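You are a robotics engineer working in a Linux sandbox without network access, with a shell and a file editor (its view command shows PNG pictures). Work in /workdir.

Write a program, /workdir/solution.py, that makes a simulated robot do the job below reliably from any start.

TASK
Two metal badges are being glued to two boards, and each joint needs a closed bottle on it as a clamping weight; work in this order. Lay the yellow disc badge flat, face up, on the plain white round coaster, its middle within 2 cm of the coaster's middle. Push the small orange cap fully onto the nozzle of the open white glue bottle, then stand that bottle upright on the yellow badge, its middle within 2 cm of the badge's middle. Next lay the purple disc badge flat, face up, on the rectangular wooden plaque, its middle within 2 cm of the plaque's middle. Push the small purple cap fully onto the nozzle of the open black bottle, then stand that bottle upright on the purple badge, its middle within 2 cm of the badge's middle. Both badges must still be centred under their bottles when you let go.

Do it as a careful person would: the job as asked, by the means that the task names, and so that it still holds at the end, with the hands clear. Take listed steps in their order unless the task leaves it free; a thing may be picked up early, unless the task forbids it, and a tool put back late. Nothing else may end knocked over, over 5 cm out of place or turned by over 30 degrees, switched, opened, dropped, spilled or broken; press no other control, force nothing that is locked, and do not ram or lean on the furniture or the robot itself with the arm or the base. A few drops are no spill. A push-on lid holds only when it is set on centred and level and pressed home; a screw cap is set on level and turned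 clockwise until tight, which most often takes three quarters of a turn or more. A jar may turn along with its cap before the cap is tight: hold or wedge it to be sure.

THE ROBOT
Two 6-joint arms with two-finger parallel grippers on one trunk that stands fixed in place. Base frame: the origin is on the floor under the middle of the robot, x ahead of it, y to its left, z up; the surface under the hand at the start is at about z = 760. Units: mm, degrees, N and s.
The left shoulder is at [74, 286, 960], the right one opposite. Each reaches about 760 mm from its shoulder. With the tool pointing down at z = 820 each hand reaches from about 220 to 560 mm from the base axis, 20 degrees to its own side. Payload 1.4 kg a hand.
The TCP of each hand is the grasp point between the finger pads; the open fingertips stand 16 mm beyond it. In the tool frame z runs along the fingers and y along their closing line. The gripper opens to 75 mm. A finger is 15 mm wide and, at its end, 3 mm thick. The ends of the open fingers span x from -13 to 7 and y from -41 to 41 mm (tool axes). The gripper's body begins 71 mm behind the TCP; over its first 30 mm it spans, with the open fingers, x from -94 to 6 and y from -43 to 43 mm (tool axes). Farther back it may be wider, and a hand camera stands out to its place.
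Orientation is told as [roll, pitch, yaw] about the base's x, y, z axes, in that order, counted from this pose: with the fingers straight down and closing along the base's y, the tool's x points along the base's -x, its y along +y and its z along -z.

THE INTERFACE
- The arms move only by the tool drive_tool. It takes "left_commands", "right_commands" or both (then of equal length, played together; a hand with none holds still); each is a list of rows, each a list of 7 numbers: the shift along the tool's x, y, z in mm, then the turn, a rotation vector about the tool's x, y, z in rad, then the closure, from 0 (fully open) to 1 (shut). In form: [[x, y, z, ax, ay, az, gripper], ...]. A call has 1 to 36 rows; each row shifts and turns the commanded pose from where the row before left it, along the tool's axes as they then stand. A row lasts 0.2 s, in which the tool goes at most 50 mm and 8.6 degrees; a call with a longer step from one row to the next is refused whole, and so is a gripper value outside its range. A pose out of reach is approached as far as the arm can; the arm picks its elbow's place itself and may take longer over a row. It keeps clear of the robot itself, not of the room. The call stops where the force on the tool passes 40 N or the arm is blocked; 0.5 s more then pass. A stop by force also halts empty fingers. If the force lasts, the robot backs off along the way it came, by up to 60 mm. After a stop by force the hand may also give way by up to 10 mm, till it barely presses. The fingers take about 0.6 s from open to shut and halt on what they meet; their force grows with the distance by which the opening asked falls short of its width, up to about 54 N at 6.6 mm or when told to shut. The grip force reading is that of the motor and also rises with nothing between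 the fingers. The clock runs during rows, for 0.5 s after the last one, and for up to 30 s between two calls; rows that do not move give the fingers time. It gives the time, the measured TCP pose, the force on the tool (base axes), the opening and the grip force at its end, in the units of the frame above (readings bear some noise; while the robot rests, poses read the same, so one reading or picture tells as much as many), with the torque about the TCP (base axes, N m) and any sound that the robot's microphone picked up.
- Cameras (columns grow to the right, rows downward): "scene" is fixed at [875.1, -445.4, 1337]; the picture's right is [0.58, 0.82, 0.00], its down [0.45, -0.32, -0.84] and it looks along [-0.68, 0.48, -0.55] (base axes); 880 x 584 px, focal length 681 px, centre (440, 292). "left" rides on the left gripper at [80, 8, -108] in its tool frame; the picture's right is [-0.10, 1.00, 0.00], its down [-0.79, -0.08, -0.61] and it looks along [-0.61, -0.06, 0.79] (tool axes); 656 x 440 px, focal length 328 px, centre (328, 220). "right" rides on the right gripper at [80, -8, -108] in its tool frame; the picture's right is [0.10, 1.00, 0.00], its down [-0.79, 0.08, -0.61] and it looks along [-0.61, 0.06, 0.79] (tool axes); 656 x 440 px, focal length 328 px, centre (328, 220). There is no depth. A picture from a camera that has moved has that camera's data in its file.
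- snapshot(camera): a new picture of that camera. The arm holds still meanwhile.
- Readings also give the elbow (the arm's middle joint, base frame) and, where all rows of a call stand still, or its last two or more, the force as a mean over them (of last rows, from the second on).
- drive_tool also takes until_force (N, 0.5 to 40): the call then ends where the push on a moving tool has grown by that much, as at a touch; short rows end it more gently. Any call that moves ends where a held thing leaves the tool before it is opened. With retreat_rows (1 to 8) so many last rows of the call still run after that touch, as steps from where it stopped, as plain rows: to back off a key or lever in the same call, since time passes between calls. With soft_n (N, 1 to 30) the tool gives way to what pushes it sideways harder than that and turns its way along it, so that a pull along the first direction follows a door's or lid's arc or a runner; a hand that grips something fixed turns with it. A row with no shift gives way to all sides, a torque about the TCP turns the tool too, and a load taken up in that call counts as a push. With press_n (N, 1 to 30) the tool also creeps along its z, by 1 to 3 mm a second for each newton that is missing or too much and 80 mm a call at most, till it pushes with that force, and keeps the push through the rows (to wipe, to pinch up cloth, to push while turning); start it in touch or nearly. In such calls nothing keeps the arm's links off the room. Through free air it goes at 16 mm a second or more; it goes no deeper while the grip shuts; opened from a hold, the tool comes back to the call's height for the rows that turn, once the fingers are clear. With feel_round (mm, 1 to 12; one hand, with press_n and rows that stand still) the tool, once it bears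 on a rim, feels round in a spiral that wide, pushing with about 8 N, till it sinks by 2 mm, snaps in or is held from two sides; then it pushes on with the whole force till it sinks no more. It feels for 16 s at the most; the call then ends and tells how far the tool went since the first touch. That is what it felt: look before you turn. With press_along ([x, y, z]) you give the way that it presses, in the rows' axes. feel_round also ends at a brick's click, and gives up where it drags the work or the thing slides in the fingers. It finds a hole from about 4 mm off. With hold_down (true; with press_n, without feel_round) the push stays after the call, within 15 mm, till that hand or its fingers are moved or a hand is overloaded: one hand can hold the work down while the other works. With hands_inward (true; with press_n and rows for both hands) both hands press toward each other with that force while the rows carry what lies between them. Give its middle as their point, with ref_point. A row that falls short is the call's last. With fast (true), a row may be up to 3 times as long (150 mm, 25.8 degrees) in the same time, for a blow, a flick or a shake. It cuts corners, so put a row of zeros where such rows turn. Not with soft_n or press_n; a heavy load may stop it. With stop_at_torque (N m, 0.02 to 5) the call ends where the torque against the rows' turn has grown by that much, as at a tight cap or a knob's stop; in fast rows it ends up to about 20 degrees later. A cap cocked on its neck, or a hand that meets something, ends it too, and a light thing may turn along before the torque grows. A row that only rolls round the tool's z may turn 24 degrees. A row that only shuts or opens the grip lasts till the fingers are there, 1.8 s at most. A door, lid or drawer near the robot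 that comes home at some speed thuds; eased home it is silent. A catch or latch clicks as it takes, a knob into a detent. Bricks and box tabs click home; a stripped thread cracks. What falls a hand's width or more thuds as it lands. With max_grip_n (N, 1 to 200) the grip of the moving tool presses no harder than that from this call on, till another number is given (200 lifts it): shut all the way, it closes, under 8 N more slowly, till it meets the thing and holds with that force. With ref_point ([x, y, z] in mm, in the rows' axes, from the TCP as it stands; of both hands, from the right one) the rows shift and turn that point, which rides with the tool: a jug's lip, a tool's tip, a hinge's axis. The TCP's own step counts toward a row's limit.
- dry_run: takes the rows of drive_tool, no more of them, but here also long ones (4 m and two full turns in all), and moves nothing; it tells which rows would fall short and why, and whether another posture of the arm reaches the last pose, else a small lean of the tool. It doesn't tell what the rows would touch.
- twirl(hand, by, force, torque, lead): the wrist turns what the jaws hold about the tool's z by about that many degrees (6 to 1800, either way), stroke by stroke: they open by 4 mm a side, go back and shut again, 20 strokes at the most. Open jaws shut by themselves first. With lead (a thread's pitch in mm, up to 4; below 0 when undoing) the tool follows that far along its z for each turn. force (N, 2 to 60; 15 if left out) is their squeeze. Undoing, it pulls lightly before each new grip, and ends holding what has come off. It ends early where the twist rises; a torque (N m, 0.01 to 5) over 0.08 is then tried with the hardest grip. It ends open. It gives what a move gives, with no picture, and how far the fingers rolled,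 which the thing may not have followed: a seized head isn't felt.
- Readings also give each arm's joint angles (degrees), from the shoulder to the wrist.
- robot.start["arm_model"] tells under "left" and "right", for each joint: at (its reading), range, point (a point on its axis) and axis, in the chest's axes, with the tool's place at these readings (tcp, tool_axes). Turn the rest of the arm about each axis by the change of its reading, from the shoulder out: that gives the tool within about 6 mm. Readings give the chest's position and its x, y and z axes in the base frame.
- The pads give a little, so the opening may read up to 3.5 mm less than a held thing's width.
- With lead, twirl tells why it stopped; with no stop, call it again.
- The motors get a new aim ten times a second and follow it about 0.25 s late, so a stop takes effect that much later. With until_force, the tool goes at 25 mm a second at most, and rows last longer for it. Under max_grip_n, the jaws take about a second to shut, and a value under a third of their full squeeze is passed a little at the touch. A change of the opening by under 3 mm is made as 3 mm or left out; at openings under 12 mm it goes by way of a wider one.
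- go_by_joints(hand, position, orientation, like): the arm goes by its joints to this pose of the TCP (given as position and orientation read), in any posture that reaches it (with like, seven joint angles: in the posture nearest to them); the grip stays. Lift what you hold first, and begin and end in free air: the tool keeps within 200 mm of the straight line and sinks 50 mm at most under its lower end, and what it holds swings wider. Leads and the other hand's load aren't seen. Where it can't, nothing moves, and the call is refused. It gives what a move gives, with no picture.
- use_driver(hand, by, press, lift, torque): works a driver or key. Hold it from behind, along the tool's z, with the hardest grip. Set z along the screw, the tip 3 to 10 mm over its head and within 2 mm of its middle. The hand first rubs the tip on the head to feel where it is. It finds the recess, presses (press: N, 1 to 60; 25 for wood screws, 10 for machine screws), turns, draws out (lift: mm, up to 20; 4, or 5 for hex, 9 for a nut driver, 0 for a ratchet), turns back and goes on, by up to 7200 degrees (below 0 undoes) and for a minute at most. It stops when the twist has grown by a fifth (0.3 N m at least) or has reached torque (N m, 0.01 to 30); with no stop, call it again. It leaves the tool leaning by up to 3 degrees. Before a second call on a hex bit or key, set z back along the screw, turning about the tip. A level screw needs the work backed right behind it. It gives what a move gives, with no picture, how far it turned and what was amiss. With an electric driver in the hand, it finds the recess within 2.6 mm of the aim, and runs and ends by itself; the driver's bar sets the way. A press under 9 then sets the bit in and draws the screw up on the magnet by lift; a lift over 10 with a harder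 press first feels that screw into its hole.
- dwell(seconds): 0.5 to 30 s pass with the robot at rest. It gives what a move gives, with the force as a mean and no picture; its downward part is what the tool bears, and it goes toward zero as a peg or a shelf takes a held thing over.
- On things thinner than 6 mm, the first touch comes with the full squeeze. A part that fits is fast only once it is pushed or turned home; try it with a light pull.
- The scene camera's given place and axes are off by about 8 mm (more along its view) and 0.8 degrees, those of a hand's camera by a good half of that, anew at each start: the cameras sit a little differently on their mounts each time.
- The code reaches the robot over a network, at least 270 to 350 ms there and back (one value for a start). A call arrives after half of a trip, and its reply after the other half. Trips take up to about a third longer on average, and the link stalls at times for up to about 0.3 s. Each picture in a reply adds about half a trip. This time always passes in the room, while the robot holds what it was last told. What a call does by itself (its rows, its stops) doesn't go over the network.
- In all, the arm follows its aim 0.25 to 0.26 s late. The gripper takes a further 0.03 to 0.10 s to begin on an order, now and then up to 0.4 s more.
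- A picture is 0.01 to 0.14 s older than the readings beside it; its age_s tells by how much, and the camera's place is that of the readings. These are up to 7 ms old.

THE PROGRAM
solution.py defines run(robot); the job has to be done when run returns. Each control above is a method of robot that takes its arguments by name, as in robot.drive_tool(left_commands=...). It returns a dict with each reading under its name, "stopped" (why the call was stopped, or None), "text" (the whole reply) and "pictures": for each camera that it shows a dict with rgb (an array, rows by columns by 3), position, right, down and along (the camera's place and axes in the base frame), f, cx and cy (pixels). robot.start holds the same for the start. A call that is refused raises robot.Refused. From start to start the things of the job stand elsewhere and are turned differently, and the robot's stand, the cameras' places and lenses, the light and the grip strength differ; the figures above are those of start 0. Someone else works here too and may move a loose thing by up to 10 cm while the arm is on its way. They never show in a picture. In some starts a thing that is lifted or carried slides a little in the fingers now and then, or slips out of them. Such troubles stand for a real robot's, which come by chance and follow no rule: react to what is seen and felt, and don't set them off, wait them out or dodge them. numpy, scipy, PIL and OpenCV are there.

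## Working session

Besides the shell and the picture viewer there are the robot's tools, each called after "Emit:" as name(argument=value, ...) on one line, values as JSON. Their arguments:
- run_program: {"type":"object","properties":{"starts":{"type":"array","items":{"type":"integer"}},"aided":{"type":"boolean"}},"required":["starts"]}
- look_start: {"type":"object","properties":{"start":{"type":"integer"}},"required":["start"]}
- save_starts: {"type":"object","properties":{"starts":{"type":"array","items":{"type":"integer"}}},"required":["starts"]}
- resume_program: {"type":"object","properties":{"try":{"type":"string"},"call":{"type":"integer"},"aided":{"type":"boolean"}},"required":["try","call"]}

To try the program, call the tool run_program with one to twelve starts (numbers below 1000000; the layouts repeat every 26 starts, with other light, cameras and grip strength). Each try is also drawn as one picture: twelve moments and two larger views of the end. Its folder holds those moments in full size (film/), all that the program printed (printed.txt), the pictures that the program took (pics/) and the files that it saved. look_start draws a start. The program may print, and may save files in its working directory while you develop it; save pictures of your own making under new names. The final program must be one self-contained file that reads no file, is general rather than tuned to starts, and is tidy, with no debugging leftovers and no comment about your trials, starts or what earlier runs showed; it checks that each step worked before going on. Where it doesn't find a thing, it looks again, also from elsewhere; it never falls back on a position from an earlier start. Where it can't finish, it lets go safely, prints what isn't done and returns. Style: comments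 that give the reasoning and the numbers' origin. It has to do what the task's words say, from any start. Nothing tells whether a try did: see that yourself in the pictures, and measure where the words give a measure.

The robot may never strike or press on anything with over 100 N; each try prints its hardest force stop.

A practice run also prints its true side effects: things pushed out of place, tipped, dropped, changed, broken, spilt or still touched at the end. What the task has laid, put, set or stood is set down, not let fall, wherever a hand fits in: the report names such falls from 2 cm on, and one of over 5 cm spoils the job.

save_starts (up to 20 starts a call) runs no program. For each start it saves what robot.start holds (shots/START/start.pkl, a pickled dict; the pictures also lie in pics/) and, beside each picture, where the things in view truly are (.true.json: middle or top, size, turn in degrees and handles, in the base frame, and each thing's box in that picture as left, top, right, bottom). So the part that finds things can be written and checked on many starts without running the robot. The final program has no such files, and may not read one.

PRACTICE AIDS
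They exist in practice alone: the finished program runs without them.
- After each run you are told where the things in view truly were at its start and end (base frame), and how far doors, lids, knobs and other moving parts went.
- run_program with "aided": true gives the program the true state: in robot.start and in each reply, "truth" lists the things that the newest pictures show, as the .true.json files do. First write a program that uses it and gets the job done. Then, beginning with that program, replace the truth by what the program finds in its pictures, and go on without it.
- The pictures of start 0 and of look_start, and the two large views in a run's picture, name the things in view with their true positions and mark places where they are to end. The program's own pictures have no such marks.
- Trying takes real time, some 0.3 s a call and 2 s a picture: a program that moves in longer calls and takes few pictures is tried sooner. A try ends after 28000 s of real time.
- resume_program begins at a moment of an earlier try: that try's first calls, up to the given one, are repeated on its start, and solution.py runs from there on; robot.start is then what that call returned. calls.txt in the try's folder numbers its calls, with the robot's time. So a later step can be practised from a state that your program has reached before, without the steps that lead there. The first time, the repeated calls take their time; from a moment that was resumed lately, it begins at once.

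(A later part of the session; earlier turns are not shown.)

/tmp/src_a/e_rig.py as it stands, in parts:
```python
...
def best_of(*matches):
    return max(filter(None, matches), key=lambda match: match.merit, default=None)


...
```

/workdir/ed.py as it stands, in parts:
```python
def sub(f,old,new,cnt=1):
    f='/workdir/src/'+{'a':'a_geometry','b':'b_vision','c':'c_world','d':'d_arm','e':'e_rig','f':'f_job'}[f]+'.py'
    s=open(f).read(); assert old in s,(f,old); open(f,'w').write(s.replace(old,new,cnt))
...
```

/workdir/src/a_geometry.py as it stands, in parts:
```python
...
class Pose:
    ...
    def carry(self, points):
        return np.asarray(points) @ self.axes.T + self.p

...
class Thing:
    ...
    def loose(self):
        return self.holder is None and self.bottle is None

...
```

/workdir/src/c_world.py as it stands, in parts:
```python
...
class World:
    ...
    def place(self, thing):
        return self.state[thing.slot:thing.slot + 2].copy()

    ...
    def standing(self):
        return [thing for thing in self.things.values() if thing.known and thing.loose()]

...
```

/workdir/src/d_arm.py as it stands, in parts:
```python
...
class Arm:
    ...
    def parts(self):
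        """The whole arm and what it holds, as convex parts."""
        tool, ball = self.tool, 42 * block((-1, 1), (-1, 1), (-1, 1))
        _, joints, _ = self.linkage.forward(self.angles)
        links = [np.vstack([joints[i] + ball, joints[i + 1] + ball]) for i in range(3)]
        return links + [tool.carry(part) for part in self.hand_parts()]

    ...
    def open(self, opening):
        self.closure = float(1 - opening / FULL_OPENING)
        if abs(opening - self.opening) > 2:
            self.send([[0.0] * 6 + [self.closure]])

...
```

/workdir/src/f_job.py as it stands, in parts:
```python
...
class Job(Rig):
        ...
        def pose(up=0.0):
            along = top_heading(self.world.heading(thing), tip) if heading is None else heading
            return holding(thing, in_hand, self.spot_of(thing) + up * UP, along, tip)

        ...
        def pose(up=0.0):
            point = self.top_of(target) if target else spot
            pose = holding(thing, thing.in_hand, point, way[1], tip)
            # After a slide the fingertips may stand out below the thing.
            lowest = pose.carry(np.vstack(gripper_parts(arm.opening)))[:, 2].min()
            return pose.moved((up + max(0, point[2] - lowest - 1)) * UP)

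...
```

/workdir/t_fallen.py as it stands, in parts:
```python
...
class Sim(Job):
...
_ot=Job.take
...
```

```bash
cd /workdir; cat src/e_rig.py
```

```text
# ------------------------------------------------------- looking and planning

ROOM = 22.0              # kept between a travelling hand and anything else; moves err by up to 8 mm
FAIR_MATCH, GOOD_MATCH = 0.45, 0.6     # merits (colour x edges x share in sight); 1 is a perfect match

# From where a hand looks round: distance from its shoulder's axis, heading towards its
# own side (degrees), height over the table and lean (degrees).  The first is where it rests.
OUTLOOKS = ((250, 25, 260, 15), (250, 50, 260, 15), (250, -10, 260, 15), (330, -35, 220, 0),
            (360, 0, 220, 5), (330, 35, 220, 0), (250, 0, 200, -10), (260, -45, 200, -10), (250, 45, 200, -10))
BEHIND_FINGERS = surface_points(gripper_parts(0)[-1:] + CAMERA_AND_WRIST)
# By how many degrees a hand may face to the side of the line from its shoulder.
SWINGS = (0, 12, -12, 24, -24, 36, -36, 50, -50, 65, -65, 80, -80, 95, -95, 108, -108)


class Rig:
    """The robot with its two arms, and the world as its cameras have shown it."""

    def __init__(self, robot):
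        self.robot, self.world = robot, World()
        self.things = self.world.things
        self.arms = {hand: Arm(robot, self.world, hand) for hand in HANDS}
        self.views = {}         # the latest of each camera
        self.setbacks = 0       # in a row

    def take_view(self, camera, picture=None):
        """Take a picture, and work out from where it was taken and what the robot hides in it."""
        arm = self.arms.get(camera)
        picture = picture or self.robot.snapshot(camera=camera)["pictures"][camera]
        read, mount = stated_pose(picture), Pose()
        if arm:
            if not arm.mount_found and not arm.held:
                arm.find_mount(picture)
            read, mount = read * arm.stated_mount.inverse(), arm.mount
            arm.arrive(read, arm.angles)
        view = self.views[camera] = View(picture, self.world.corrected(camera, read) * mount)
        view.camera, view.read, view.mount = camera, read, mount
        view.sort_colours()
        view.too_flat = view.grazing()
        view.robot = view.cover([part for other in self.arms.values() if other is not arm for part in other.parts()], 4)
        if arm:
            pose, view.pose = view.pose, mount      # the hand itself is known best in tool axes
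            view.robot = np.minimum(view.robot, view.cover(gripper_parts(arm.opening), 2))
            if arm.held:
                self.watch_load(arm, view)
                view.robot = np.minimum(view.robot, view.cover(arm.load_parts(), 4))
            view.pose = pose
        return view

    def look(self, camera, picture=None):
        """Take a picture and learn all that it shows; gives the things that were found in it."""
        world, view = self.world, self.take_view(camera, picture)
        # Things are first sought where they are believed to be.  That corrects the
        # camera's pose, so a second round finds more; the last seeks what is missing.
        seen = set()
        for seek in (self.seek_at_place, self.seek_at_place, self.seek_anew):
            matches = {thing: seek(view, thing) for thing in self.things.values()
                       if thing.loose() and thing not in seen}
            matches = {thing: match for thing, match in matches.items() if match}
            for thing, match in matches.items():
                if not thing.known:
                    world.put(thing, match.place, match.heading, match.tip)
            if matches:
                world.absorb(view, matches)
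                seen |= set(matches)
            for thing in world.standing():
                thing.floor = world.floor_at(world.place(thing), thing)
        return seen

    def cover_for(self, view, thing, floor):
        """What hides a thing that rests at this height: the robot, and the things that stand out above it."""
        parts = [self.world.pose(other).carry(part) for other in self.world.standing()
                 if other is not thing and other.seat() > floor + thing.height / 4 for part in other.parts()]
        cover = np.minimum(view.robot, view.cover(parts, 3))
        # Seen edge on, a flat thing's outline says little about its place.
        return np.minimum(cover, view.too_flat) if thing.height < thing.radius else cover

    def seek_at_place(self, view, thing, support=CLEAR_OUTLINE):
        if not thing.known:
            return None
        world, cover, place = self.world, self.cover_for(view, thing, thing.floor), self.world.place(thing)
        spread, away = world.spread(world.slots[view.camera], 6), length(world.pose(thing).p - view.pose.p)
        doubt = length([*world.spread(thing.slot, 2), *spread[:3], *(spread[3:] * away)])
        match = doubt < 8 and world.prove(view, thing, cover, place, world.heading(thing), thing.tip, doubt)
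        if not match or match.support < CLEAR_OUTLINE:
            radius = min(10 + 1.5 * doubt, 70)
            match = best_of(match, world.find(view, thing, cover, place, radius, thing.tip))
        return match if match and match.support >= support else None

    def presence(self, view, thing):
        """Which share of a thing should be in sight, and how well its place shows its colours."""
        cover, pose = self.cover_for(view, thing, thing.floor), self.world.pose(thing)
        groups, sight = probes(thing, pose, view.pose.p), pose.inverse().carry(view.pose.p)
        in_sight = min(view.visible(group.points, cover)[1].mean() for group in groups if group.inside)
        if thing.kind == "bottle" and length(sight[:2]) < 0.5 * length(sight):      # end on, it hides its own label
            in_sight = 0.0
        return in_sight, colour_scores(view, groups, block((-4, 0, 4), (-4, 0, 4), (0,)), cover).max()

    def seek_anew(self, view, thing):
        """Search for a thing that is lost or has not shown clearly at its place."""
        world = self.world

        def search(middle, radius, merit):
            tips = (0.0, LYING) if thing.kind in ("cap", "bottle") and thing.touched else (0.0,)
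            floors = {TABLE_Z, *(other.seat() for other in world.carriers(thing))}
            covers = {floor: self.cover_for(view, thing, floor) for floor in sorted(floors)}
            matches = [world.find(view, thing, cover, middle, radius, tip, floor)
                       for floor, cover in covers.items() for tip in tips if not tip or floor < TABLE_Z + COLLAR_Z]
            # A part of a standing thing can pass for a part of a lying one, and a poor outline for anything.
            return best_of(*(match for match in matches if match and match.seen > (0.75 if match.tip else 0.5)
                             and match.merit > max(merit, FAIR_MATCH * (match.support < 0.8))))

        if thing.known:
            place, (in_sight, still_there) = world.place(thing), self.presence(view, thing)
            here = self.seek_at_place(view, thing, support=0)
            match = search(place, MOVED_AT_MOST, FAIR_MATCH if in_sight > 0.6 else GOOD_MATCH)
            if match and (match.merit > here.merit + 0.1 if here else match.colour > still_there + 0.1
                          or match.support > CLEAR_OUTLINE and in_sight > 0.8):
                world.lose(thing, place)
                return match
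            covered = any(other.kind == "bottle" and other is not thing and world.distance(other, place) < 0
                          for other in world.obstacles())
            if here or covered or in_sight < 0.8 or still_there > 0.15:
                return here
            world.lose(thing, place)
        if thing.last_seen is None:
            return search(np.reshape(WORK_AREA, (2, 2)).mean(1), ANYWHERE, FAIR_MATCH)
        return search(thing.last_seen, thing.stray, GOOD_MATCH * ramp(thing.stray, MOVED_AT_MOST, ANYWHERE))

    def watch_load(self, arm, view):
        """Follow a held thing as it slides or swings between the pads.  The view is in tool axes here."""
        thing = arm.held
        colour = view.classes["label" if thing.kind == "bottle" else thing.colour]
        if thing.cap:
            colour = np.maximum(colour, view.classes[thing.cap.colour])

        def scores(points, normals, gap):
            """For outlines: how much of each has the thing's colour inside and another one outside."""
            pixels, seen = view.visible(points, view.robot)
            agree = (0.7 + 0.3 * sample(colour, pixels - gap * normals)) * view.contrast(pixels, normals, gap)
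            return (agree * seen).sum(-1) / np.maximum(seen.sum(-1), 0.3 * len(normals))

        # A thing can slide as far as it reaches into the fingers, and swing about their closing line.
        points, normals = (array[::2] for array in thing.close_outline(view, thing.gripped))
        reach = np.linspace(-1, 1, 25) * (36 if thing.kind == "bottle" else 18)
        changes = block(reach, np.radians(np.arange(-30, 31, 6)), reach)
        spins = Rotation.from_rotvec(changes * [0, 1, 0]).as_matrix()
        # Outlines look alike along the line of sight and when tilted either way: the least change wins.
        prices = 0.05 * np.linalg.norm(changes / [reach[-1], 0.25, reach[-1]], axis=1)
        coarse = scores(points @ spins.transpose(0, 2, 1) + (changes * [1, 0, 1])[:, None], normals, 4) - prices
        fits, pick, spread = [], prices.argmin(), np.array([2, 0.5, 2, 0.01, 0.05, 0.01])
        # What was taken lying points at the camera, so a slide would not show; only its old pose is tried.
        for _ in range(1 if thing.tip == LYING else 9):
            guess = Pose(changes[pick] * [1, 0, 1], spins[pick]) * thing.gripped
            fit = fit_outline(view, thing.close_outline, guess, spread, view.robot, 4.0)
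            if fit and fit.support > 0.6:
                fit.slid = prices[pick] > 0
                agreement = scores(*thing.close_outline(view, fit.pose), 2)
                fit.merit = fit.support * agreement - prices[pick] - 0.08 * fit.slid
                fits.append(fit)
            coarse[(np.abs(changes - changes[pick]) < [4, 0.15, 4]).all(1)] = -1
            pick = coarse.argmax()
        fit = best_of(*fits)
        if fit and fit.slid:
            change = fit.pose * thing.gripped.inverse()
            thing.slide += length(change.p) + 20 * length(turn_of(change.axes))      # at the end of a pad
            thing.gripped = fit.pose
        if fit:
            thing.in_hand = fit.pose

    def gaps(self, tool, points, things):
        """How far points that ride with the tool keep from each thing, from the robot, and last from the table."""
        points = tool.carry(points)
        x, y, z = points.T
        shoulder = self.arms["left"].linkage.points[0]
        # (how far beside, how far above) for each.  The last two are the shelf under the shoulders
        # and the shoulders' housings, as large as the arm's own guard against them has them.
        apart = [(self.world.distance(thing, points), z - thing.top()) for thing in things]
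        apart += [(x - 150, z - 850), (np.hypot(x - shoulder[0], np.abs(y) - shoulder[1]) - 62, z - 1030)]
        gaps = [(np.hypot(np.maximum(beside, 0), np.maximum(above, 0)) + np.minimum(np.maximum(beside, above), 0)).min()
                for beside, above in apart]
        return np.array(gaps + [z.min() - TABLE_Z])

    def rate(self, arm, poses, points, spared):
        """What speaks against working at these poses, in mm of missing room; None if it can't be done."""
        others = [thing for thing in self.world.obstacles() if thing not in spared]
        boards = [thing for thing in spared if thing.kind in ("coaster", "plaque")]
        room = min(min(self.gaps(pose, points, others)[:-1].min(), *self.gaps(pose, BEHIND_FINGERS, boards))
                   for pose in poses)
        if room < 5:
            return None
        bends = [arm.elbow_at(pose) for pose in poses]
        return max(0, ROOM - room) + 20 * max(0, np.radians(50) - min(bends)) if all(bends) else None

    def best_heading(self, arm, spot, cost_of):
        """(cost, heading) of the best way for an arm to face a spot, or None."""
        # Straight from the shoulder is best, unless that has failed twice in a row.
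        liked = (0, 0, 24, -24)[self.setbacks % 4]
        best = None
        for price, swing in sorted((abs(swing - liked) / 6, swing) for swing in SWINGS):
            if best and best[0] < price:
                break
            heading = arm.linkage.heading_to(spot) + np.radians(swing)
            cost = cost_of(heading)
            if cost is not None and (best is None or cost + price < best[0]):
                best = (cost + price, heading)
        return best

    def route(self, arm, goal):
        """The poses of the lowest clear route to a goal: straight, or up, over and down.  None if there is none."""
        start, points, things = arm.tool, surface_points(arm.hand_parts()), self.world.obstacles()
        # What is close at either end may stay that close, but only on the way up or down.
        near = np.minimum(ROOM, np.minimum(self.gaps(start, points, things), self.gaps(goal, points, things))) - 3

        def free(first, last, need):
            poses = [first.towards(last, part) for part in np.linspace(0, 1, 3 + int(way_between(first, last) / 15))]
            return (all((self.gaps(pose, points, things) >= need).all() for pose in poses)
                    and arm.can_follow(poses[::2] + [last]))

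        def raised(end, z):
            """A pose at that height from which the hand can get straight to an end, or None."""
            if z < end.p[2] + 1:
                return end
            above = end.moved((z - end.p[2]) * UP)
            poses = map(arm.drawn_in, (above, arm.at_ease(above.p)))
            return next((pose for pose in poses if pose and free(end, pose, near)), None)

        def routes():
            yield [start, goal]
            for z in np.arange(max(start.p[2], goal.p[2]), TABLE_Z + 330, 15):
                up, over = raised(start, z), raised(goal, z)
                if up and over:
                    yield [up, over]
                    yield [up, arm.at_ease(up.towards(over, 0.5).p), over]

        for route in routes():
            if all(free(*leg, np.maximum(near, 8)) for leg in zip(route, route[1:])):
                return [corner for corner in route if corner not in (start, goal)] + [goal]
        return None

    def travel(self, arm, goal):
        route = self.route(arm, goal)
        if route is None:
            raise Setback(f"the {arm.hand} hand has no free way")
        arm.move(*route, pace=STEADY if arm.held else BRISK)

    def go_to_outlook(self, arm, outlook):
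        distance, heading, height, lean = outlook
        heading = np.radians(heading if arm.hand == "left" else -heading)
        spot = arm.linkage.points[0] * [1, 1, 0] + distance * level(heading) + (TABLE_Z + height) * UP
        if length(arm.tool.p - spot) > 30:
            self.travel(arm, Pose(spot, tool_axes(heading, np.radians(lean))))

    def park(self, arm):
        """Take a hand up and out to its own side, where it hides little and is out of the way."""
        self.go_to_outlook(arm, OUTLOOKS[0])

    def look_round(self, wanted):
        """Look from more and more places until all wanted things have been seen; gives those that weren't."""
        missing = set(wanted)
        for arm in self.arms.values():
            self.park(arm)
        missing -= self.look("scene")
        for rounds in (OUTLOOKS[:1], OUTLOOKS[1:]):
            for arm in self.arms.values():
                for outlook in rounds:
                    if missing:
                        self.go_to_outlook(arm, outlook)
                        missing -= self.look(arm.hand)
                    if missing and outlook != OUTLOOKS[0]:      # the arm at rest may have been in the way
                        missing -= self.look("scene")
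                self.park(arm)
        return missing
```

```bash
cd /workdir; sed -n 1,290p src/f_job.py
```

```text
# -------------------------------------------------------------------- the job

# How each kind of thing is taken.
#   leans:   of the tool, in degrees, the best first.  A badge needs the flat of the fingertips;
#            a cap is pushed most safely with the wrist right above it (10 degrees); over a
#            bottle, the gripper's body needs 30 degrees to clear the cap.  What has fallen is taken
#            with the most lean that keeps the camera off the table, to be tipped up the farthest.
#   height:  of the fingertips over what the thing rests on; on a cap they must clear the collar.
#   ahead:   how far the thing's middle is ahead of the fingertips' corner, mid-pad.
#   opening: of the fingers, on the way in and out.   force: of the grip.
#   hover:   how far back and up the hand takes its close look.
#   play:    how far the thing may slide before it is better put down and taken anew.
Grip = namedtuple("Grip", "leans height ahead opening force hover play")
GRIPS = {
    "badge": Grip((15, 22, 30, 38), 0.0, 3.5, 70, 20, (10, 45), 12),
    "cap": Grip((13, 17, 22, 28, 35), 7.0, 4.5, 45, 40, (10, 50), 5),
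    "bottle": Grip((30, 38, 46), 70.0, 6.0, 75, 25, (65, 25), 12),
    "fallen cap": Grip((40, 34, 22, 10), 0.0, 1.0, 32, 30, (25, 40), 12),
    "cap by its ends": Grip((22, 34, 10), 0.0, 0.0, 45, 15, (25, 40), 12),
    "fallen bottle": Grip((40, 34, 22, 10), 12.0, 2.0, 75, 30, (30, 60), 20),
}
# badge, board, cap, bottle, in the task's order
JOINTS = (("yellow badge", "coaster", "orange cap", "white bottle"),
          ("purple badge", "plaque", "purple cap", "black bottle"))
CENTRED = 12.0                          # the task allows 20 mm; the rest is left for the error of measuring
PUSHES = (8, 12, 15, 18, 22, 26, 30, 34)    # N; push fits take 6 to 30, and the arm stops at 40
BOTH_HANDS_REACH = np.array([340.0, 0.0])
MOST_STEPS = 30                         # the job itself has six


def grip_for(thing, tip):
    return GRIPS[("fallen " if abs(tip) > LYING / 2 else "") + thing.kind]


def upright_tips(thing):
    """How far a thing may be left tipped and still settle on its foot: well under half of
    what topples it, which is 23 degrees for a bottle and 30 for a cap."""
    return np.radians({"bottle": (0, -8, 8), "cap": (0, -6, 6, -12, 12), "badge": (0, -10, 10, -25, 25)}[thing.kind])


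def in_hand_pose(thing, lean, tip=0.0, shift=0.0):
    """Where a thing is meant to be in the fingers, in tool axes; with `shift`, that much farther ahead."""
    grip, axes = grip_for(thing, tip), tool_axes(0, np.radians(lean))
    tool = Pose([-grip.ahead - shift, 0, grip.height] - axes @ FINGERTIP, axes)
    return tool.inverse() * thing.resting(0, 0, 0, tip, 0)


def holding(thing, in_hand, spot, heading, tip=0.0):
    """The tool's pose at which a thing in the fingers rests on a point."""
    return thing.resting(spot[0], spot[1], heading, tip, spot[2]) * in_hand.inverse()


def top_heading(heading, tip):
    """Where a thing's top points when the hand faces `heading`, or the other way round."""
    return heading + np.pi * (tip < 0)


def hovering(grip, pose):
    back, up = grip.hover
    forward = np.cross(pose.axes[:, 1], UP)
    return pose.moved(up * UP - back * forward * np.sign(forward @ pose.axes[:, 2]))


class Job(Rig):

    # ---- planning

    def spot_of(self, thing):
        return np.r_[self.world.place(thing), thing.floor]

    def top_of(self, thing):
        """Where the foot of what is put on a thing belongs."""
        return np.r_[self.world.place(thing), thing.seat()]

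    def stack(self, thing):
        """A thing and those it rests on."""
        return [thing] + [other for other in self.world.standing() if other is not thing
                          and other.seat() <= thing.floor and self.world.distance(other, self.world.place(thing)) < 0]

    def plan_end(self, arm, thing, in_hand, spot, spared, tip=0.0, heading=None, suits=None):
        """(cost, heading) for taking a thing at a point or putting it there, or None.

        `suits` tells whether the thing may be left there with its top at some heading."""
        grip = grip_for(thing, tip)
        load = arm.load_parts() if in_hand is thing.in_hand else []
        points = surface_points(gripper_parts(grip.opening) + CAMERA_AND_WRIST + load)

        def cost_of(heading):
            pose = holding(thing, in_hand, spot, heading, tip)
            cost = self.rate(arm, [hovering(grip, pose), pose], points, spared + [thing])
            return cost if cost is None or suits is None or suits(thing, spot, top_heading(heading, tip)) else None

        if heading is None:
            return self.best_heading(arm, spot, cost_of)
        cost = cost_of(heading)
        return None if cost is None else (cost, heading)

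    def beside(self, arm, pose, heading, target):
        """A pose near this one from which the held bottle doesn't hide its target; best on the hand's way in."""
        side, ahead = pose.axes[:, 1] * np.sign(pose.axes[:, 1] @ (arm.tool.p - pose.p)), level(heading)
        # The more the hand leans, the farther back it must be for the target to stay in the picture.
        back = max(12, 220 * pose.axes[:, 2] @ ahead - 98)
        poses = (pose.moved(50 * way - back * ahead) for way in (side, -side, -ahead))
        points = surface_points(arm.hand_parts())
        return next((near for near in poses if self.rate(arm, [near], points, self.stack(target)) is not None), pose)

    def can_be_stood_up(self, thing, spot, heading):
        """Whether a hand could take a thing that lay there so that it can be tipped onto its foot."""
        in_hand = in_hand_pose(thing, grip_for(thing, LYING).leans[0], -LYING)
        return any(self.plan_end(arm, thing, in_hand, spot, [], -LYING, heading + np.pi) for arm in self.arms.values())

    def plan(self, thing, spot, spared, without=()):
        """(arm, pose in hand, heading) for taking a thing so that it can be put on a point, or None."""
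        plans, below = [], self.stack(thing)[1:]
        for arm in self.arms.values():
            for rank, lean in enumerate(GRIPS[thing.kind].leans):
                if plans and 4 * rank > min(plan[0] for plan in plans):
                    break
                in_hand = in_hand_pose(thing, lean)
                take = self.plan_end(arm, thing, in_hand, self.spot_of(thing), [*below, *without])
                put = take and self.plan_end(arm, thing, in_hand, spot, [*spared, *without])
                if put:
                    plans.append((take[0] + put[0] + 4 * rank, arm, in_hand, take[1]))
        return min(plans, key=lambda plan: plan[0])[1:] if plans else None

    def plan_fallen(self, thing, without=()):
        """(arm, pose in hand, heading, tip) for taking a thing that has fallen, or None.

        The hand can tip by 80 degrees, from leaning forward to leaning back,
        so it is best taken with much lean and with its top behind."""
        plans, lying, spot = [], thing.tip == LYING, self.spot_of(thing)
        for arm, tip in product(self.arms.values(), (-LYING, LYING) if lying else (thing.tip,)):
            grip = grip_for(thing, tip)
            for rank, (shift, lean) in enumerate(product((0, 7, -7), grip.leans)):      # 7: a quarter of a cap
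                in_hand = in_hand_pose(thing, lean, tip, shift)
                heading = top_heading(self.world.heading(thing), tip) if lying else None
                way = self.plan_end(arm, thing, in_hand, spot, [*self.stack(thing)[1:], *without], tip, heading)
                if way and (without or self.route(arm, hovering(grip, holding(thing, in_hand, spot, way[1], tip)))):
                    plans.append((way[0] + 10 * rank + 30 * (tip > 0), arm, in_hand, None if lying else way[1], tip))
        return min(plans, key=lambda plan: plan[0])[1:] if plans else None

    def free_spots(self, thing, near):
        """Points on bare table with room for a thing and the fingers, the nearest first."""
        # The table's edges aren't known, but it does reach round all places where things have stood.
        places = [self.world.place(other) for other in self.world.standing()]
        places += [other.taken_from for other in self.things.values() if other.taken_from is not None]
        low, high = np.min(places, 0) - 40, np.max(places, 0) + 40
        offsets = block(np.arange(-280, 281, 40), np.arange(-280, 281, 40), (0,))
        disc = np.vstack([lathe((radius, 0))[::4] for radius in (10, thing.radius + 25)])

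        def bare(spot):
            looks = ((view.classes["wood"], *view.visible(spot + disc, view.robot)) for view in self.views.values())
            return any(seen.mean() > 0.7 and sample(wood, pixels[seen]).mean() > 0.85 for wood, pixels, seen in looks)

        for spot in np.r_[near, TABLE_Z] + offsets[np.linalg.norm(offsets, axis=1).argsort(kind="stable")]:
            if ((low < spot[:2]).all() and (spot[:2] < high).all()
                    and all(self.world.distance(other, spot) > thing.radius + 25
                            for other in self.world.obstacles() if other is not thing)
                    and (np.array_equal(spot[:2], thing.taken_from) or bare(spot))):
                yield spot

    # ---- single actions

    def unmoved(self, thing, before):
        if not thing.known:
            raise Setback(f"the {thing.name} is not where it was")
        if length(self.world.place(thing) - before) > 15:
            raise Setback(f"the {thing.name} has been moved")

    def give_up_place(self, thing, why):
        """Perhaps something else was taken for a thing; it is to be sought elsewhere first."""
        thing.ruled_out.append(self.world.place(thing))
        self.world.lose(thing, self.world.place(thing))
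        raise Setback(f"the {thing.name} {why}")

    def glance(self, arm, thing):
        """Look at a thing that the hand is working on; it may be hidden, but must not have changed."""
        before, tip = self.world.place(thing), thing.tip
        self.world.doubt(thing.slot, [1.5, 1.5])      # so that this picture outweighs those from afar
        found = thing in self.look(arm.hand)
        self.unmoved(thing, before)
        if thing.tip != tip:
            raise Setback(f"the {thing.name} has {'fallen over' if thing.tip else 'not fallen after all'}")
        if found and thing.kind == "cap" and wrong_way_round(self.views[arm.hand], self.world.pose(thing)):
            self.world.reverse(thing)
            raise Setback(f"the {thing.name} is the other way round")
        return found

    def see(self, arm, thing):
        """Look closely at a thing that the hand is about to work on; it has to show."""
        if self.glance(arm, thing) or self.glance(arm, thing):
            return
        # If a standing thing's outline stays unclear after two setbacks, its colour at the known place has to do.
        if self.setbacks < 2 or thing.tip or self.presence(self.views[arm.hand], thing)[1] < 0.4:
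            self.give_up_place(thing, "does not show where it should be")

    def check_hold(self, arm):
        if arm.held.slide > grip_for(arm.held, arm.held.tip).play:
            raise Setback(f"the {arm.held.name} has slid in the fingers")

    def close_on(self, arm, thing, grip, pose):
        """Come down on a thing and shut the fingers; `pose(up)` follows what the camera shows on the way."""
        for other in self.arms.values():
            if other is not arm:
                self.park(other)
        arm.open(grip.opening)
        self.travel(arm, hovering(grip, pose()))
        self.see(arm, thing)
        arm.settle(hovering(grip, pose()), 7.0)
        thing.touched = True
        above = 0.0 if grip.height else 4.0      # fingertips that go right down feel their way
        arm.move(pose(above))
        self.glance(arm, thing)
        arm.settle(pose(above), 2.0 if thing.kind == "cap" else 3.0)
        if above:
            self.lower(arm, pose())
        arm.relax()
        arm.shut(grip.force)

    def take(self, arm, thing, in_hand, heading, tip=0.0):
        """Grip a thing and lift it a little.

        A lying one sets the heading itself; its top is ahead, or behind if `tip` is below 0."""
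        def pose(up=0.0):
            along = top_heading(self.world.heading(thing), tip) if heading is None else heading
            return holding(thing, in_hand, self.spot_of(thing) + up * UP, along, tip)

        self.close_on(arm, thing, grip_for(thing, tip), pose)
        if not -4.5 < arm.opening - 2 * thing.radius < 2.5:
            raise Setback(f"the fingers missed the {thing.name}")
        # The pads centre the thing and square it up; the rest stays as it was seen.
        seen = arm.tool.inverse() * self.world.pose(thing)
        axes = tool_axes(0, np.arctan2(-seen.axes[0, 2], -seen.axes[2, 2])).T
        thing.gripped = thing.in_hand = Pose(thing.middle(seen) * [1, 0, 1] - axes[:, 2] * thing.height / 2, axes)
        thing.taken_from, thing.slide = self.world.place(thing), 0.0
        arm.held, thing.holder = thing, arm
        arm.move(arm.tool.moved(22 * UP), pace=12)
        self.look(arm.hand)

    def lower(self, arm, pose, early=()):
        """Go down by `early` heights to a pose and on, 2 mm at a time, until something holds the hand up."""
        for up in (*early, -2, -4, -6, -8, -10):
            arm.move(pose.moved(up * UP), pace=SLOW, touching=True)
            # Friction alone holds the hand some 2 mm over its aim, 4.5 at most; above the pose only that counts.
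            if arm.tool.p[2] - pose.p[2] - up > (2 if up < 0 else 4.5):
                return
        raise Setback(f"the {arm.hand} hand meets nothing where it should")

    def set_down(self, arm, spot, tip, target=None, suits=None):
        """Put what a hand holds on a thing or else on a point of the table, let go and draw back."""
        thing = arm.held
        way = self.plan_end(arm, thing, thing.in_hand, spot, self.stack(target) if target else [], tip, suits=suits)
        if way is None:
            return False

        def pose(up=0.0):
            point = self.top_of(target) if target else spot
            pose = holding(thing, thing.in_hand, point, way[1], tip)
            # After a slide the fingertips may stand out below the thing.
            lowest = pose.carry(np.vstack(gripper_parts(arm.opening)))[:, 2].min()
            return pose.moved((up + max(0, point[2] - lowest - 1)) * UP)

        if target:
            self.travel(arm, self.beside(arm, pose(25), way[1], target) if thing.kind == "bottle" else pose(25))
            self.see(arm, target)
            place = self.world.place(target)
            if length((arm.tool.p - pose().p)[:2]) > 8:
                self.travel(arm, pose(22))
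                self.look(arm.hand)
                self.unmoved(target, place)
            arm.move(pose(7))
            self.look(arm.hand)
            self.unmoved(target, place)
            arm.settle(pose(7), 3.5)
            self.lower(arm, pose())
        elif self.route(arm, pose(25)):
            self.travel(arm, pose(25))
            self.look(arm.hand)
            self.lower(arm, pose(), early=(18, 12, 7, 2))
        else:
            return False
        arm.relax()
        lying = abs(tip) > LYING / 2
        self.world.put(arm.unload(), thing.middle(arm.tool * thing.in_hand)[:2], top_heading(way[1], tip),
                       LYING * lying, spread=8)
        grip = grip_for(thing, tip)
        # Beside a badge the fingertips all but touch the board, and opening wide would drag it along.
        arm.open(arm.opening + 8 if thing.kind == "badge" else grip.opening)
        arm.move(hovering(grip, arm.tool))
        self.look(arm.hand)
```

```bash
cd /workdir; sed -n 290,560p src/f_job.py
```

```text
        self.look(arm.hand)
        return True

    def put_aside(self, arm, near=None):
        """Put what a hand holds on bare table, if possible where it came from and on its foot."""
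        thing = arm.held
        places = (thing.taken_from if near is None else near, BOTH_HANDS_REACH)
        spots = [spot for place in places for spot in islice(self.free_spots(thing, place), 16)]
        lying = np.radians([-90, 90, -100, 100, -80, 80])
        for tips, suits in ((upright_tips(thing), None), (lying, self.can_be_stood_up), (lying, None)):
            if any(self.set_down(arm, spot, tip, suits=suits) for spot, tip in product(spots, tips)):
                return
        raise Setback(f"there is no free spot for the {thing.name}")

    def push_on(self, arm, bottle):
        """Thread the held cap over the nozzle, then push harder and harder until it is heard to snap home."""
        cap = arm.held
        way = self.plan_end(arm, cap, cap.in_hand, self.top_of(bottle), [bottle])
        if way is None:
            return False

        def pose(up=0.0):
            return holding(cap, cap.in_hand, self.top_of(bottle) + up * UP, way[1])

        nozzle = NOZZLE_Z - COLLAR_Z
        self.travel(arm, pose(nozzle + 22))
        self.see(arm, bottle)
        self.check_hold(arm)
        bottle.touched = True
        arm.move(pose(nozzle + 7))
        self.see(arm, bottle)
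        self.check_hold(arm)
        arm.settle(pose(nozzle + 7), 1.8)      # the nozzle's tip has 3.5 mm of play in the cap's mouth
        arm.heard = ""
        for up in (nozzle - 3, nozzle - 9, 6, 0):
            arm.move(pose(up), pace=SLOW, touching=True)
            if arm.tool.p[2] - pose(up).p[2] > 5 and "snap" not in arm.heard:
                arm.move(pose(nozzle + 15))
                raise Setback(f"the {cap.name} has caught on the nozzle")
        self.look(arm.hand)
        seat = arm.reach(pose(), arm.angles)
        for force in PUSHES:
            snapped = "snap" in arm.heard       # one push more follows the snap, to bed the cap on the collar
            arm.press(seat, cap.in_hand.p, force)
            if snapped:
                break
        arm.press(seat, cap.in_hand.p, 0)
        if "snap" not in arm.heard and self.pulls_off(arm, bottle):
            arm.move(pose(nozzle + 15), pace=SLOW)
            raise Setback(f"the {cap.name} did not snap home")
        arm.relax()
        arm.unload()
        cap.bottle, bottle.cap = bottle, cap
        arm.open(GRIPS["cap"].opening)
        arm.move(hovering(GRIPS["cap"], arm.tool))
        self.see(arm, bottle)
        return True

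    def pulls_off(self, arm, bottle):
        """Whether the held cap comes away when it is lifted a little.  If the bottle comes along, it is put back."""
        seat, standing = arm.tool, self.world.pose(bottle)
        arm.move(seat.moved(20 * UP), pace=SLOW)      # the bottle's weight takes up to 8 mm off this
        view, spread = self.take_view(arm.hand), np.array([1.5] * 3 + [0.02] * 3)
        fits = [fit_outline(view, bottle.close_outline, pose, spread, view.robot, 4.0)
                for pose in (standing, arm.tool * seat.inverse() * standing)]
        stayed, risen = (fit.support if fit else 0 for fit in fits)
        if stayed > risen:
            return True
        self.lower(arm, seat, early=(4,))
        return False

    def bring(self, thing, target):
        """Take a thing, unless it is in a hand already, and put it on its target."""
        print(f"Bringing the {thing.name} to the {target.name}.")
        if not thing.holder:
            planner = partial(self.plan, thing, self.top_of(target), self.stack(target))
            plan = planner()
            if plan is None:
                return self.make_room(planner, thing, target) or self.move_aside(thing, BOTH_HANDS_REACH)
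            self.take(plan[0], thing, *plan[1:])
            self.check_hold(plan[0])
        arm = thing.holder
        self.look("scene")
        self.unmoved(target, self.world.place(target))
        if thing.kind == "cap":
            done = self.push_on(arm, target)
        else:
            done = any(self.set_down(arm, self.top_of(target), tip, target) for tip in upright_tips(thing))
        if not done:
            self.put_aside(arm, BOTH_HANDS_REACH)

    def move_aside(self, thing, near, shunned=()):
        print(f"Moving the {thing.name} aside.")
        # The hand sticks out by about 100 mm all round.
        spots = (spot for spot in self.free_spots(thing, near)
                 if all(length(spot[:2] - self.world.place(other)) > 140 for other in shunned if other is not thing))
        for spot in islice(spots, 8):
            plan = self.plan(thing, spot, [])
            if plan:
                self.take(plan[0], thing, *plan[1:])
                return self.put_aside(plan[0], spot[:2])
        self.give_up_place(thing, "is where no hand can take it")

    def make_room(self, planner, *things):
        """Move a bottle away from these things if it is all that spoils a plan; tells whether there was one."""
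        for bottle in self.world.standing():
            if (bottle.kind == "bottle" and bottle is not things[0] and bottle.floor == TABLE_Z and not bottle.tip
                    and planner(without=[bottle])):
                self.move_aside(bottle, self.world.place(bottle), things)
                return True
        return False

    def draw_clear(self, cap):
        """Take a cap that has rolled up against something by its ends and draw it off; tells whether a hand could."""
        grip = GRIPS["cap by its ends"]
        points = surface_points(gripper_parts(grip.opening) + CAMERA_AND_WRIST)

        def pose(up=0.0, farther=0.0):
            along = self.world.heading(cap) + across
            axes = tool_axes(along, np.radians(lean))
            return Pose(self.spot_of(cap) + up * UP + (corner + farther) * level(along) - axes @ FINGERTIP, axes)

        # To pull it back, the pads cover only the near half of its ends; to push it ahead, the far half.
        ways = product(((-7, -45), (4, 45)), grip.leans, self.arms.values(), (np.pi / 2, -np.pi / 2))
        for (corner, way), lean, arm, across in ways:
            if self.rate(arm, [hovering(grip, pose()), pose(), pose(0, way)], points, self.stack(cap)) is not None:
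                self.close_on(arm, cap, grip, pose)
                arm.move(pose(8), pose(8, way), pace=12)
                self.lower(arm, pose(0, way), early=(3,))
                arm.relax()
                arm.open(grip.opening)
                self.world.put(cap, self.world.place(cap) + (pose(0, way).p - pose().p)[:2],
                               self.world.heading(cap), LYING, spread=8)
                arm.move(hovering(grip, arm.tool))
                self.look(arm.hand)
                return True
        return False

    def set_right(self, thing):
        """Take a thing that has fallen, and stand it on its foot or else lay it down turned for that."""
        print(f"Setting the {thing.name} right.")
        plan = self.plan_fallen(thing)
        if plan:
            self.take(plan[0], thing, *plan[1:])
            self.put_aside(plan[0])
        elif not (thing.kind == "cap" and thing.tip == LYING and self.draw_clear(thing)
                  or self.make_room(partial(self.plan_fallen, thing), thing)):
            self.give_up_place(thing, "lies where no hand can take it")

    # ---- the order of work

    def rests_on(self, thing, base):
        return (thing.known and base.known and thing.loose() and not thing.tip
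                and length(self.world.place(thing) - self.world.place(base)) < CENTRED)

    def undone(self):
        """The steps that are not done as things now stand, in order, as (thing, target)."""
        steps = []
        for names in JOINTS:
            badge, board, cap, bottle = (self.things[name] for name in names)
            steps += [(badge, board)] * (not self.rests_on(badge, board))
            steps += [(cap, bottle)] * (cap.bottle is None)
            steps += [(bottle, badge)] * (not self.rests_on(bottle, badge))
        return steps

    def step(self, thing, target):
        """Do one of the job's steps, or first what stands in its way."""
        # Both bottles have to be known at all times, or a hand might run into one.
        lost = [other for other in self.things.values()
                if other.loose() and not other.known and (other in (thing, target) or other.kind == "bottle")]
        on_top = [other for other in self.world.standing()
                  if other is not thing and {thing, target} & set(self.stack(other)[1:])]
        fallen = [other for other in (thing, target) if other.loose() and other.tip]
        for arm in self.arms.values():
            if arm.held and (lost or on_top or fallen or arm.held is not thing
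                             or thing.slide > grip_for(thing, thing.tip).play):
                return self.put_aside(arm)
            if arm.held and self.setbacks % 3 == 2:      # a new grip may do better
                return self.put_aside(arm, BOTH_HANDS_REACH)
        if lost:
            self.seek(lost)
        elif fallen or on_top:
            other = max(fallen + on_top, key=Thing.top)
            self.set_right(other) if other.tip else self.move_aside(other, self.world.place(other))
        else:
            self.bring(thing, target)

    def seek(self, lost):
        """Look round for lost things; failing that, where they were ruled out, under the bottles, and farther off."""
        for thing in self.look_round(lost):
            if thing.last_seen is None or thing.stray == ANYWHERE:
                raise LookupError(f"the {thing.name} is nowhere to be seen")
            covers = [other for other in self.world.standing()
                      if (thing.kind, other.kind) == ("badge", "bottle") and other.floor > TABLE_Z
                      and self.world.distance(other, thing.last_seen) < MOVED_AT_MOST]
            if thing.ruled_out:
                thing.ruled_out = []
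            elif covers:
                return self.move_aside(covers[0], self.world.place(covers[0]))
            else:
                thing.stray = ANYWHERE

    def recover(self):
        """After a setback: open empty hands, get them clear of the work and look again."""
        for arm in self.arms.values():
            if arm.tool.p[2] < TABLE_Z + 220:
                if not arm.held:
                    arm.open(min(arm.opening + 8, FULL_OPENING))      # no more, or they may sweep what has fallen
                    arm.move(arm.tool.moved(40 * UP))
                    arm.open(FULL_OPENING)
                elif self.gaps(arm.tool, surface_points(arm.hand_parts()), self.world.obstacles()).min() < 15:
                    arm.move(arm.tool.moved(15 * UP))
                self.look(arm.hand)
        self.look("scene")

    def checked(self):
        """With the hands clear, see once more that the boards and the bottles are where they belong."""
        shown = [self.things[name] for names in JOINTS for name in names[1::2]]
        for thing in self.look_round(shown):
            self.world.lose(thing, self.world.place(thing))
        return not self.undone()

    def work(self):
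        for camera in ("scene",) + HANDS:
            self.look(camera, self.robot.start["pictures"][camera])
        trouble = False
        for _ in range(MOST_STEPS):
            try:
                if trouble:
                    trouble = False
                    self.recover()
                due = self.undone()
                if due:
                    self.step(*due[0])
                    if len(self.undone()) < len(due):
                        self.setbacks = 0
                elif self.checked():
                    return
            except Setback as why:
                print(f"Setback: {why}.")
                trouble, self.setbacks = True, self.setbacks + 1

    def wind_down(self):
        """Set down what is still held, take the hands clear and say how the job stands."""
        for arm in self.arms.values():
            for action in (self.put_aside, self.put_aside, self.park, self.park):
                try:
                    if bool(arm.held) == (action == self.put_aside):
                        action(arm)
                except Setback as why:
                    print(f"Setback: {why}.")
        for thing, target in self.undone():
            print(f"Not done: the {thing.name} is not on the {target.name}.")
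        if not self.undone():
            print("Done: both badges are centred on their boards, each under its closed bottle.")


def run(robot):
    job = Job(robot)
    try:
        job.work()
    except Exception as why:      # whatever ends the work, the hands still have to be emptied and taken clear
        print(f"Giving up: {why}.")
    job.wind_down()
```

```bash
cd /workdir; cat > /tmp/e1.py <<'EOF'
import sys
sys.path.insert(0,'/workdir')
from ed import *
sub('e', '''            # A part of a standing thing can pass for a part of a lying one, and a poor outline for anything.
            return best_of(*(match for match in matches if match and match.seen > (0.75 if match.tip else 0.5)
''', '''            # A part of a standing bottle can pass for a part of a lying one, and a poor outline for anything.
            return best_of(*(match for match in matches
                             if match and match.seen > (0.75 if match.tip and thing.kind == "bottle" else 0.5)
''')
EOF
python3 /tmp/e1.py; sed -n 100,114p src/e_rig.py; cat inject.py; cat t_fallen.py; cat build.py
```

```text
        world = self.world

        def search(middle, radius, merit):
            tips = (0.0, LYING) if thing.kind in ("cap", "bottle") and thing.touched else (0.0,)
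            floors = {TABLE_Z, *(other.seat() for other in world.carriers(thing))}
            covers = {floor: self.cover_for(view, thing, floor) for floor in sorted(floors)}
            matches = [world.find(view, thing, cover, middle, radius, tip, floor)
                       for floor, cover in covers.items() for tip in tips if not tip or floor < TABLE_Z + COLLAR_Z]
            # A part of a standing bottle can pass for a part of a lying one, and a poor outline for anything.
            return best_of(*(match for match in matches
                             if match and match.seen > (0.75 if match.tip and thing.kind == "bottle" else 0.5)
                             and match.merit > max(merit, FAIR_MATCH * (match.support < 0.8))))

        if thing.known:
            place, (in_sight, still_there) = world.place(thing), self.presence(view, thing)
"""Build a dev solution in which my own wrapper opens the fingers once, to practise recovery.
usage: inject.py START:thing:nth_send:fraction[:extra] ..."""
from dev import *
plan={}
for a in sys.argv[1:]:
    f=a.split(':'); s=pickle.load(open(f'shots/{f[0]}/start.pkl','rb'))
    if f[1]=='lean':
        plan.setdefault(tuple(round(v) for v in s['left_position'][:2]),[]).append(('lean',0,tuple(map(int,f[2:])),0)); continue
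    plan.setdefault(tuple(round(v) for v in s['left_position'][:2]),[]).append((f[1].replace('_',' '),int(f[2]),float(f[3]),float(f[4]) if len(f)>4 else 0))
W=open('devwrap.py').read()+f'''
_PLAN={plan!r}
_log_run=run
def _setup(robot):
    p=np.array(robot.start['left_position'][:2]); key=min(_PLAN,key=lambda k:np.hypot(*(p-k)))
    for t in _PLAN[key]:
        if t[0]=='lean':
            for kind,lean in zip(('badge','cap','bottle'),t[2]):
                g=GRIPS[kind]; GRIPS[kind]=g._replace(leans=(lean,)+tuple(sorted(g.leans,key=lambda x:abs(x-lean))[1:]))
def run(robot):
    _setup(robot)
    p=np.array(robot.start['left_position'][:2]); key=min(_PLAN,key=lambda k:np.hypot(*(p-k))); todo=list(_PLAN[key]); count={{}}
    class R:
        start=robot.start; Refused=robot.Refused; arm=None
        def __getattr__(s,n): return getattr(robot,n)
        def drive_tool(s,**kw):
            arm=R.arm
            if arm.held:
                n=arm.held.name; count[n]=count.get(n,0)+1
                for t in todo:
                    if t[0]==n and t[1]==count[n]:
                        k=arm.hand+'_commands'; rows=[list(r) for r in kw[k]]; a=int(t[2]*len(rows))
                        rows+=[[0.0]*6+[1.0] for _ in range(max(0,min(36,a+9)-len(rows)))]
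                        for r in rows[a:a+4]: r[6]=max(0.0,1-(arm.opening+(t[3] or 20))/75)
                        kw[k]=rows; print('INJECTED drop of',n,'row',a,'of',len(rows))
            return robot.drive_tool(**kw)
    send=Arm.send
    def s2(self,rows,**k): R.arm=self; return send(self,rows,**k)
    Arm.send=s2
    _log_run(R())
'''
open('solution.py','w').write(source()+'\n\n'+W); print(plan)
"""Planner coverage for fallen things, with a perfect kinematic robot."""
from dev import *
exec(source()); from colors import alltruth
np.set_printoptions(precision=0,suppress=True,linewidth=200)
class Fake:
    def __init__(s,st): s.start=st
class Sim(Job):
    def look(s,camera,picture=None): return Job.look(s,camera,picture) if picture else set(s.world.standing())
    def see(s,arm,thing): pass
    def glance(s,arm,thing): pass
    def lower(s,arm,pose,early=()): arm.move(pose)
def move(s,*goals,pace=0,touching=False):
    a=s.angles
    for g in goals: a=s.reach(g,a)
    s.arrive(s.linkage.forward(a)[0],a)
Arm.move=move; Arm.relax=lambda s:None; Arm.settle=lambda s,g,t:None
def op(s,o): s.opening=o
Arm.open=op
def shut(s,f): s.opening=2*J.cur.radius-1
_ot=Job.take
def _take(s,arm,thing,*a,**k): s.cur=thing; return _ot(s,arm,thing,*a,**k)
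Sim.take=_take
Arm.shut=shut
import io,contextlib
rng=np.random.default_rng(int(sys.argv[2])); kind=sys.argv[1]; res=[]
for n in range(int(sys.argv[3])):
    i=rng.integers(26); st=pickle.load(open(f'shots/{i}/start.pkl','rb')); J=Sim(Fake(st))
    for c in ('scene','left','right'): J.look(c,st['pictures'][c])
    T=J.things; W=J.world; second=rng.random()<.5
    for k,(b,bo,c,bt) in enumerate(JOINTS[:1+second]):
        W.put(T[b],W.place(T[bo]),spread=1)
        if kind=='bottle' or k<second: T[c].bottle,T[bt].cap=T[bt],T[c]
        if k<second: W.put(T[bt],W.place(T[bo]),spread=1)
    CUR=T[c] if kind=='cap' else T[bt]; a,b_=W.place(CUR),W.place(T[bt] if kind=='cap' else T[bo]); CUR.taken_from=a
    tip=UPSIDE_DOWN if kind=='cap' and rng.random()<.15 else LYING
    while True:
        h=rng.uniform(0,2*np.pi); p=a+(b_-a)*rng.random()*(.7 if kind=='bottle' else 1)+rng.normal(0,25,2)+(kind=='bottle')*85*level(h)[:2]
        W.put(CUR,p,h,tip,spread=1); pts=W.pose(CUR).carry(np.vstack(CUR.parts()))
        if all(W.distance(o,pts).min()>0 for o in W.standing() if o is not CUR): break
    log=[]; t0=time.time()
    for k in range(6):
        try:
            with contextlib.redirect_stdout(io.StringIO()):
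                held=[x for x in J.arms.values() if x.held]
                J.put_aside(held[0]) if held else J.set_right(CUR)
            log.append('%d@%d'%(np.degrees(CUR.tip),np.degrees(W.heading(CUR))%360))
        except Setback as e:
            log.append(str(e)[-26:]); J.setbacks+=1; CUR.known=True
        if CUR.loose() and not CUR.tip: break
    ok=CUR.loose() and not CUR.tip; res.append(ok)
    print('OK ' if ok else 'BAD',i,CUR.name,p,'tip %d h %d'%(np.degrees(tip),np.degrees(h)),log[:4],'%.0fs'%(time.time()-t0),flush=True)
print(sum(res),len(res))
from dev import *
s=source()
if 'final' not in sys.argv: s+='\n\n'+open('devwrap.py').read()
open('solution.py','w').write(s); print(len(s.splitlines()),'lines')
```

```bash
cd /workdir; python3 - <<'EOF'
s=open('t_fallen.py').read()
s=s.replace('''_ot=Job.take
def _take(s,arm,thing,*a,**k): s.cur=thing; return _ot(s,arm,thing,*a,**k)
Sim.take=_take''','''_ot=Job.close_on
def _take(s,arm,thing,*a,**k): s.cur=thing; return _ot(s,arm,thing,*a,**k)
Sim.close_on=_take''')
open('t_fallen.py','w').write(s)
EOF
(timeout 500 python3 t_fallen.py cap 1 40 > /tmp/tf1.txt 2>&1 &) ; timeout 500 python3 t_fallen.py cap 2 40 > /tmp/tf2.txt 2>&1; sleep 5; grep -h BAD /tmp/tf1.txt /tmp/tf2.txt | cut -c1-220; tail -1 /tmp/tf1.txt /tmp/tf2.txt 2>/dev/null || (tail -n1 /tmp/tf1.txt; tail -n1 /tmp/tf2.txt)
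```

```text
BAD 13 purple cap [ 488. -162.] tip 90 h 9 [' where no hand can take it', ' where no hand can take it', ' where no hand can take it', ' where no hand can take it'] 1s
BAD 7 purple cap [392. -61.] tip 90 h 288 [' left hand has no free way', ' left hand has no free way', ' left hand has no free way', ' left hand has no free way'] 8s
BAD 1 purple cap [487. -49.] tip 90 h 64 [' where no hand can take it', ' where no hand can take it', ' where no hand can take it', ' where no hand can take it'] 2s
BAD 14 orange cap [467. 241.] tip 90 h 182 [' where no hand can take it', ' where no hand can take it', ' where no hand can take it', ' where no hand can take it'] 3s
BAD 19 purple cap [444.  -7.] tip 90 h 280 [' where no hand can take it', ' where no hand can take it', ' where no hand can take it', ' where no hand can take it'] 2s
BAD 6 purple cap [439.  10.] tip 90 h 240 [' where no hand can take it', ' where no hand can take it', ' where no hand can take it', ' where no hand can take it'] 1s
BAD 22 purple cap [419. 114.] tip 90 h 347 ['90@347', ' where no hand can take it', ' where no hand can take it', ' where no hand can take it'] 2s
BAD 21 purple cap [ 475. -116.] tip 90 h 333 ['90@333', '90@278', ' left hand has no free way', ' left hand has no free way'] 30s
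BAD 12 orange cap [-13.  34.] tip 180 h 20 [' where no hand can take it', ' where no hand can take it', ' where no hand can take it', ' where no hand can take it'] 5s
BAD 8 purple cap [ 457. -156.] tip 90 h 43 ['90@43', '90@43', '90@43', '90@43'] 3s
35 40
35 40
```

```bash
cd /workdir; python3 - <<'EOF'
s=open('t_fallen.py').read()
s=s.replace("    log=[]; t0=time.time()\n","""    log=[]; t0=time.time()
    def draw():
        im=np.full((420,420,3),255,np.uint8)
        px=lambda q:(int(210-(q[1]-p[1])*1.2),int(210-(q[0]-p[0])*1.2))
        for o in W.standing():
            pts=W.pose(o).carry(np.vstack(o.parts()))
            hull=cv2.convexHull(np.array([px(q) for q in pts],np.int32))
            cv2.polylines(im,[hull],True,(0,0,255) if o is CUR else (0,0,0),1)
            cv2.putText(im,o.name[:9],px(W.place(o)),0,0.35,(120,0,0))
        cv2.putText(im,'%d %s h%d'%(i,p.round(),np.degrees(h)),(3,12),0,0.45,(0,0,0))
        return im
    im0=draw(); ims=globals().setdefault('ims',[])
""")
s=s.replace("    ok=CUR.loose()","    if not (CUR.loose() and not CUR.tip): ims.append(np.vstack([im0,draw()])); cv2.imwrite('pics/tf%s.png'%sys.argv[2],np.hstack(ims[:6]))\n    ok=CUR.loose()")
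open('t_fallen.py','w').write(s)
EOF
(timeout 500 python3 t_fallen.py cap 1 40 > /tmp/tf1.txt 2>&1 &) ; timeout 500 python3 t_fallen.py cap 2 40 > /tmp/tf2.txt 2>&1; sleep 8; grep -h BAD /tmp/tf1.txt /tmp/tf2.txt | cut -c1-120; python3 -c "
import cv2,numpy as np
a=cv2.imread('pics/tf1.png');b=cv2.imread('pics/tf2.png');print(a.shape,b.shape)"
```

```text
BAD 13 purple cap [ 488. -162.] tip 90 h 9 [' where no hand can take it', ' where no hand can take it', ' where no hand 
BAD 7 purple cap [392. -61.] tip 90 h 288 [' left hand has no free way', ' left hand has no free way', ' left hand has n
BAD 1 purple cap [487. -49.] tip 90 h 64 [' where no hand can take it', ' where no hand can take it', ' where no hand ca
BAD 14 orange cap [467. 241.] tip 90 h 182 [' where no hand can take it', ' where no hand can take it', ' where no hand 
BAD 19 purple cap [444.  -7.] tip 90 h 280 [' where no hand can take it', ' where no hand can take it', ' where no hand 
BAD 6 purple cap [439.  10.] tip 90 h 240 [' where no hand can take it', ' where no hand can take it', ' where no hand c
BAD 22 purple cap [419. 114.] tip 90 h 347 ['90@347', ' where no hand can take it', ' where no hand can take it', ' wher
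BAD 21 purple cap [ 475. -116.] tip 90 h 333 ['90@333', '90@278', ' left hand has no free way', ' left hand has no free 
BAD 12 orange cap [-13.  34.] tip 180 h 20 [' where no hand can take it', ' where no hand can take it', ' where no hand 
BAD 8 purple cap [ 457. -156.] tip 90 h 43 ['90@43', '90@43', '90@43', '90@43'] 3s
(840, 2100, 3) (840, 2100, 3)
```

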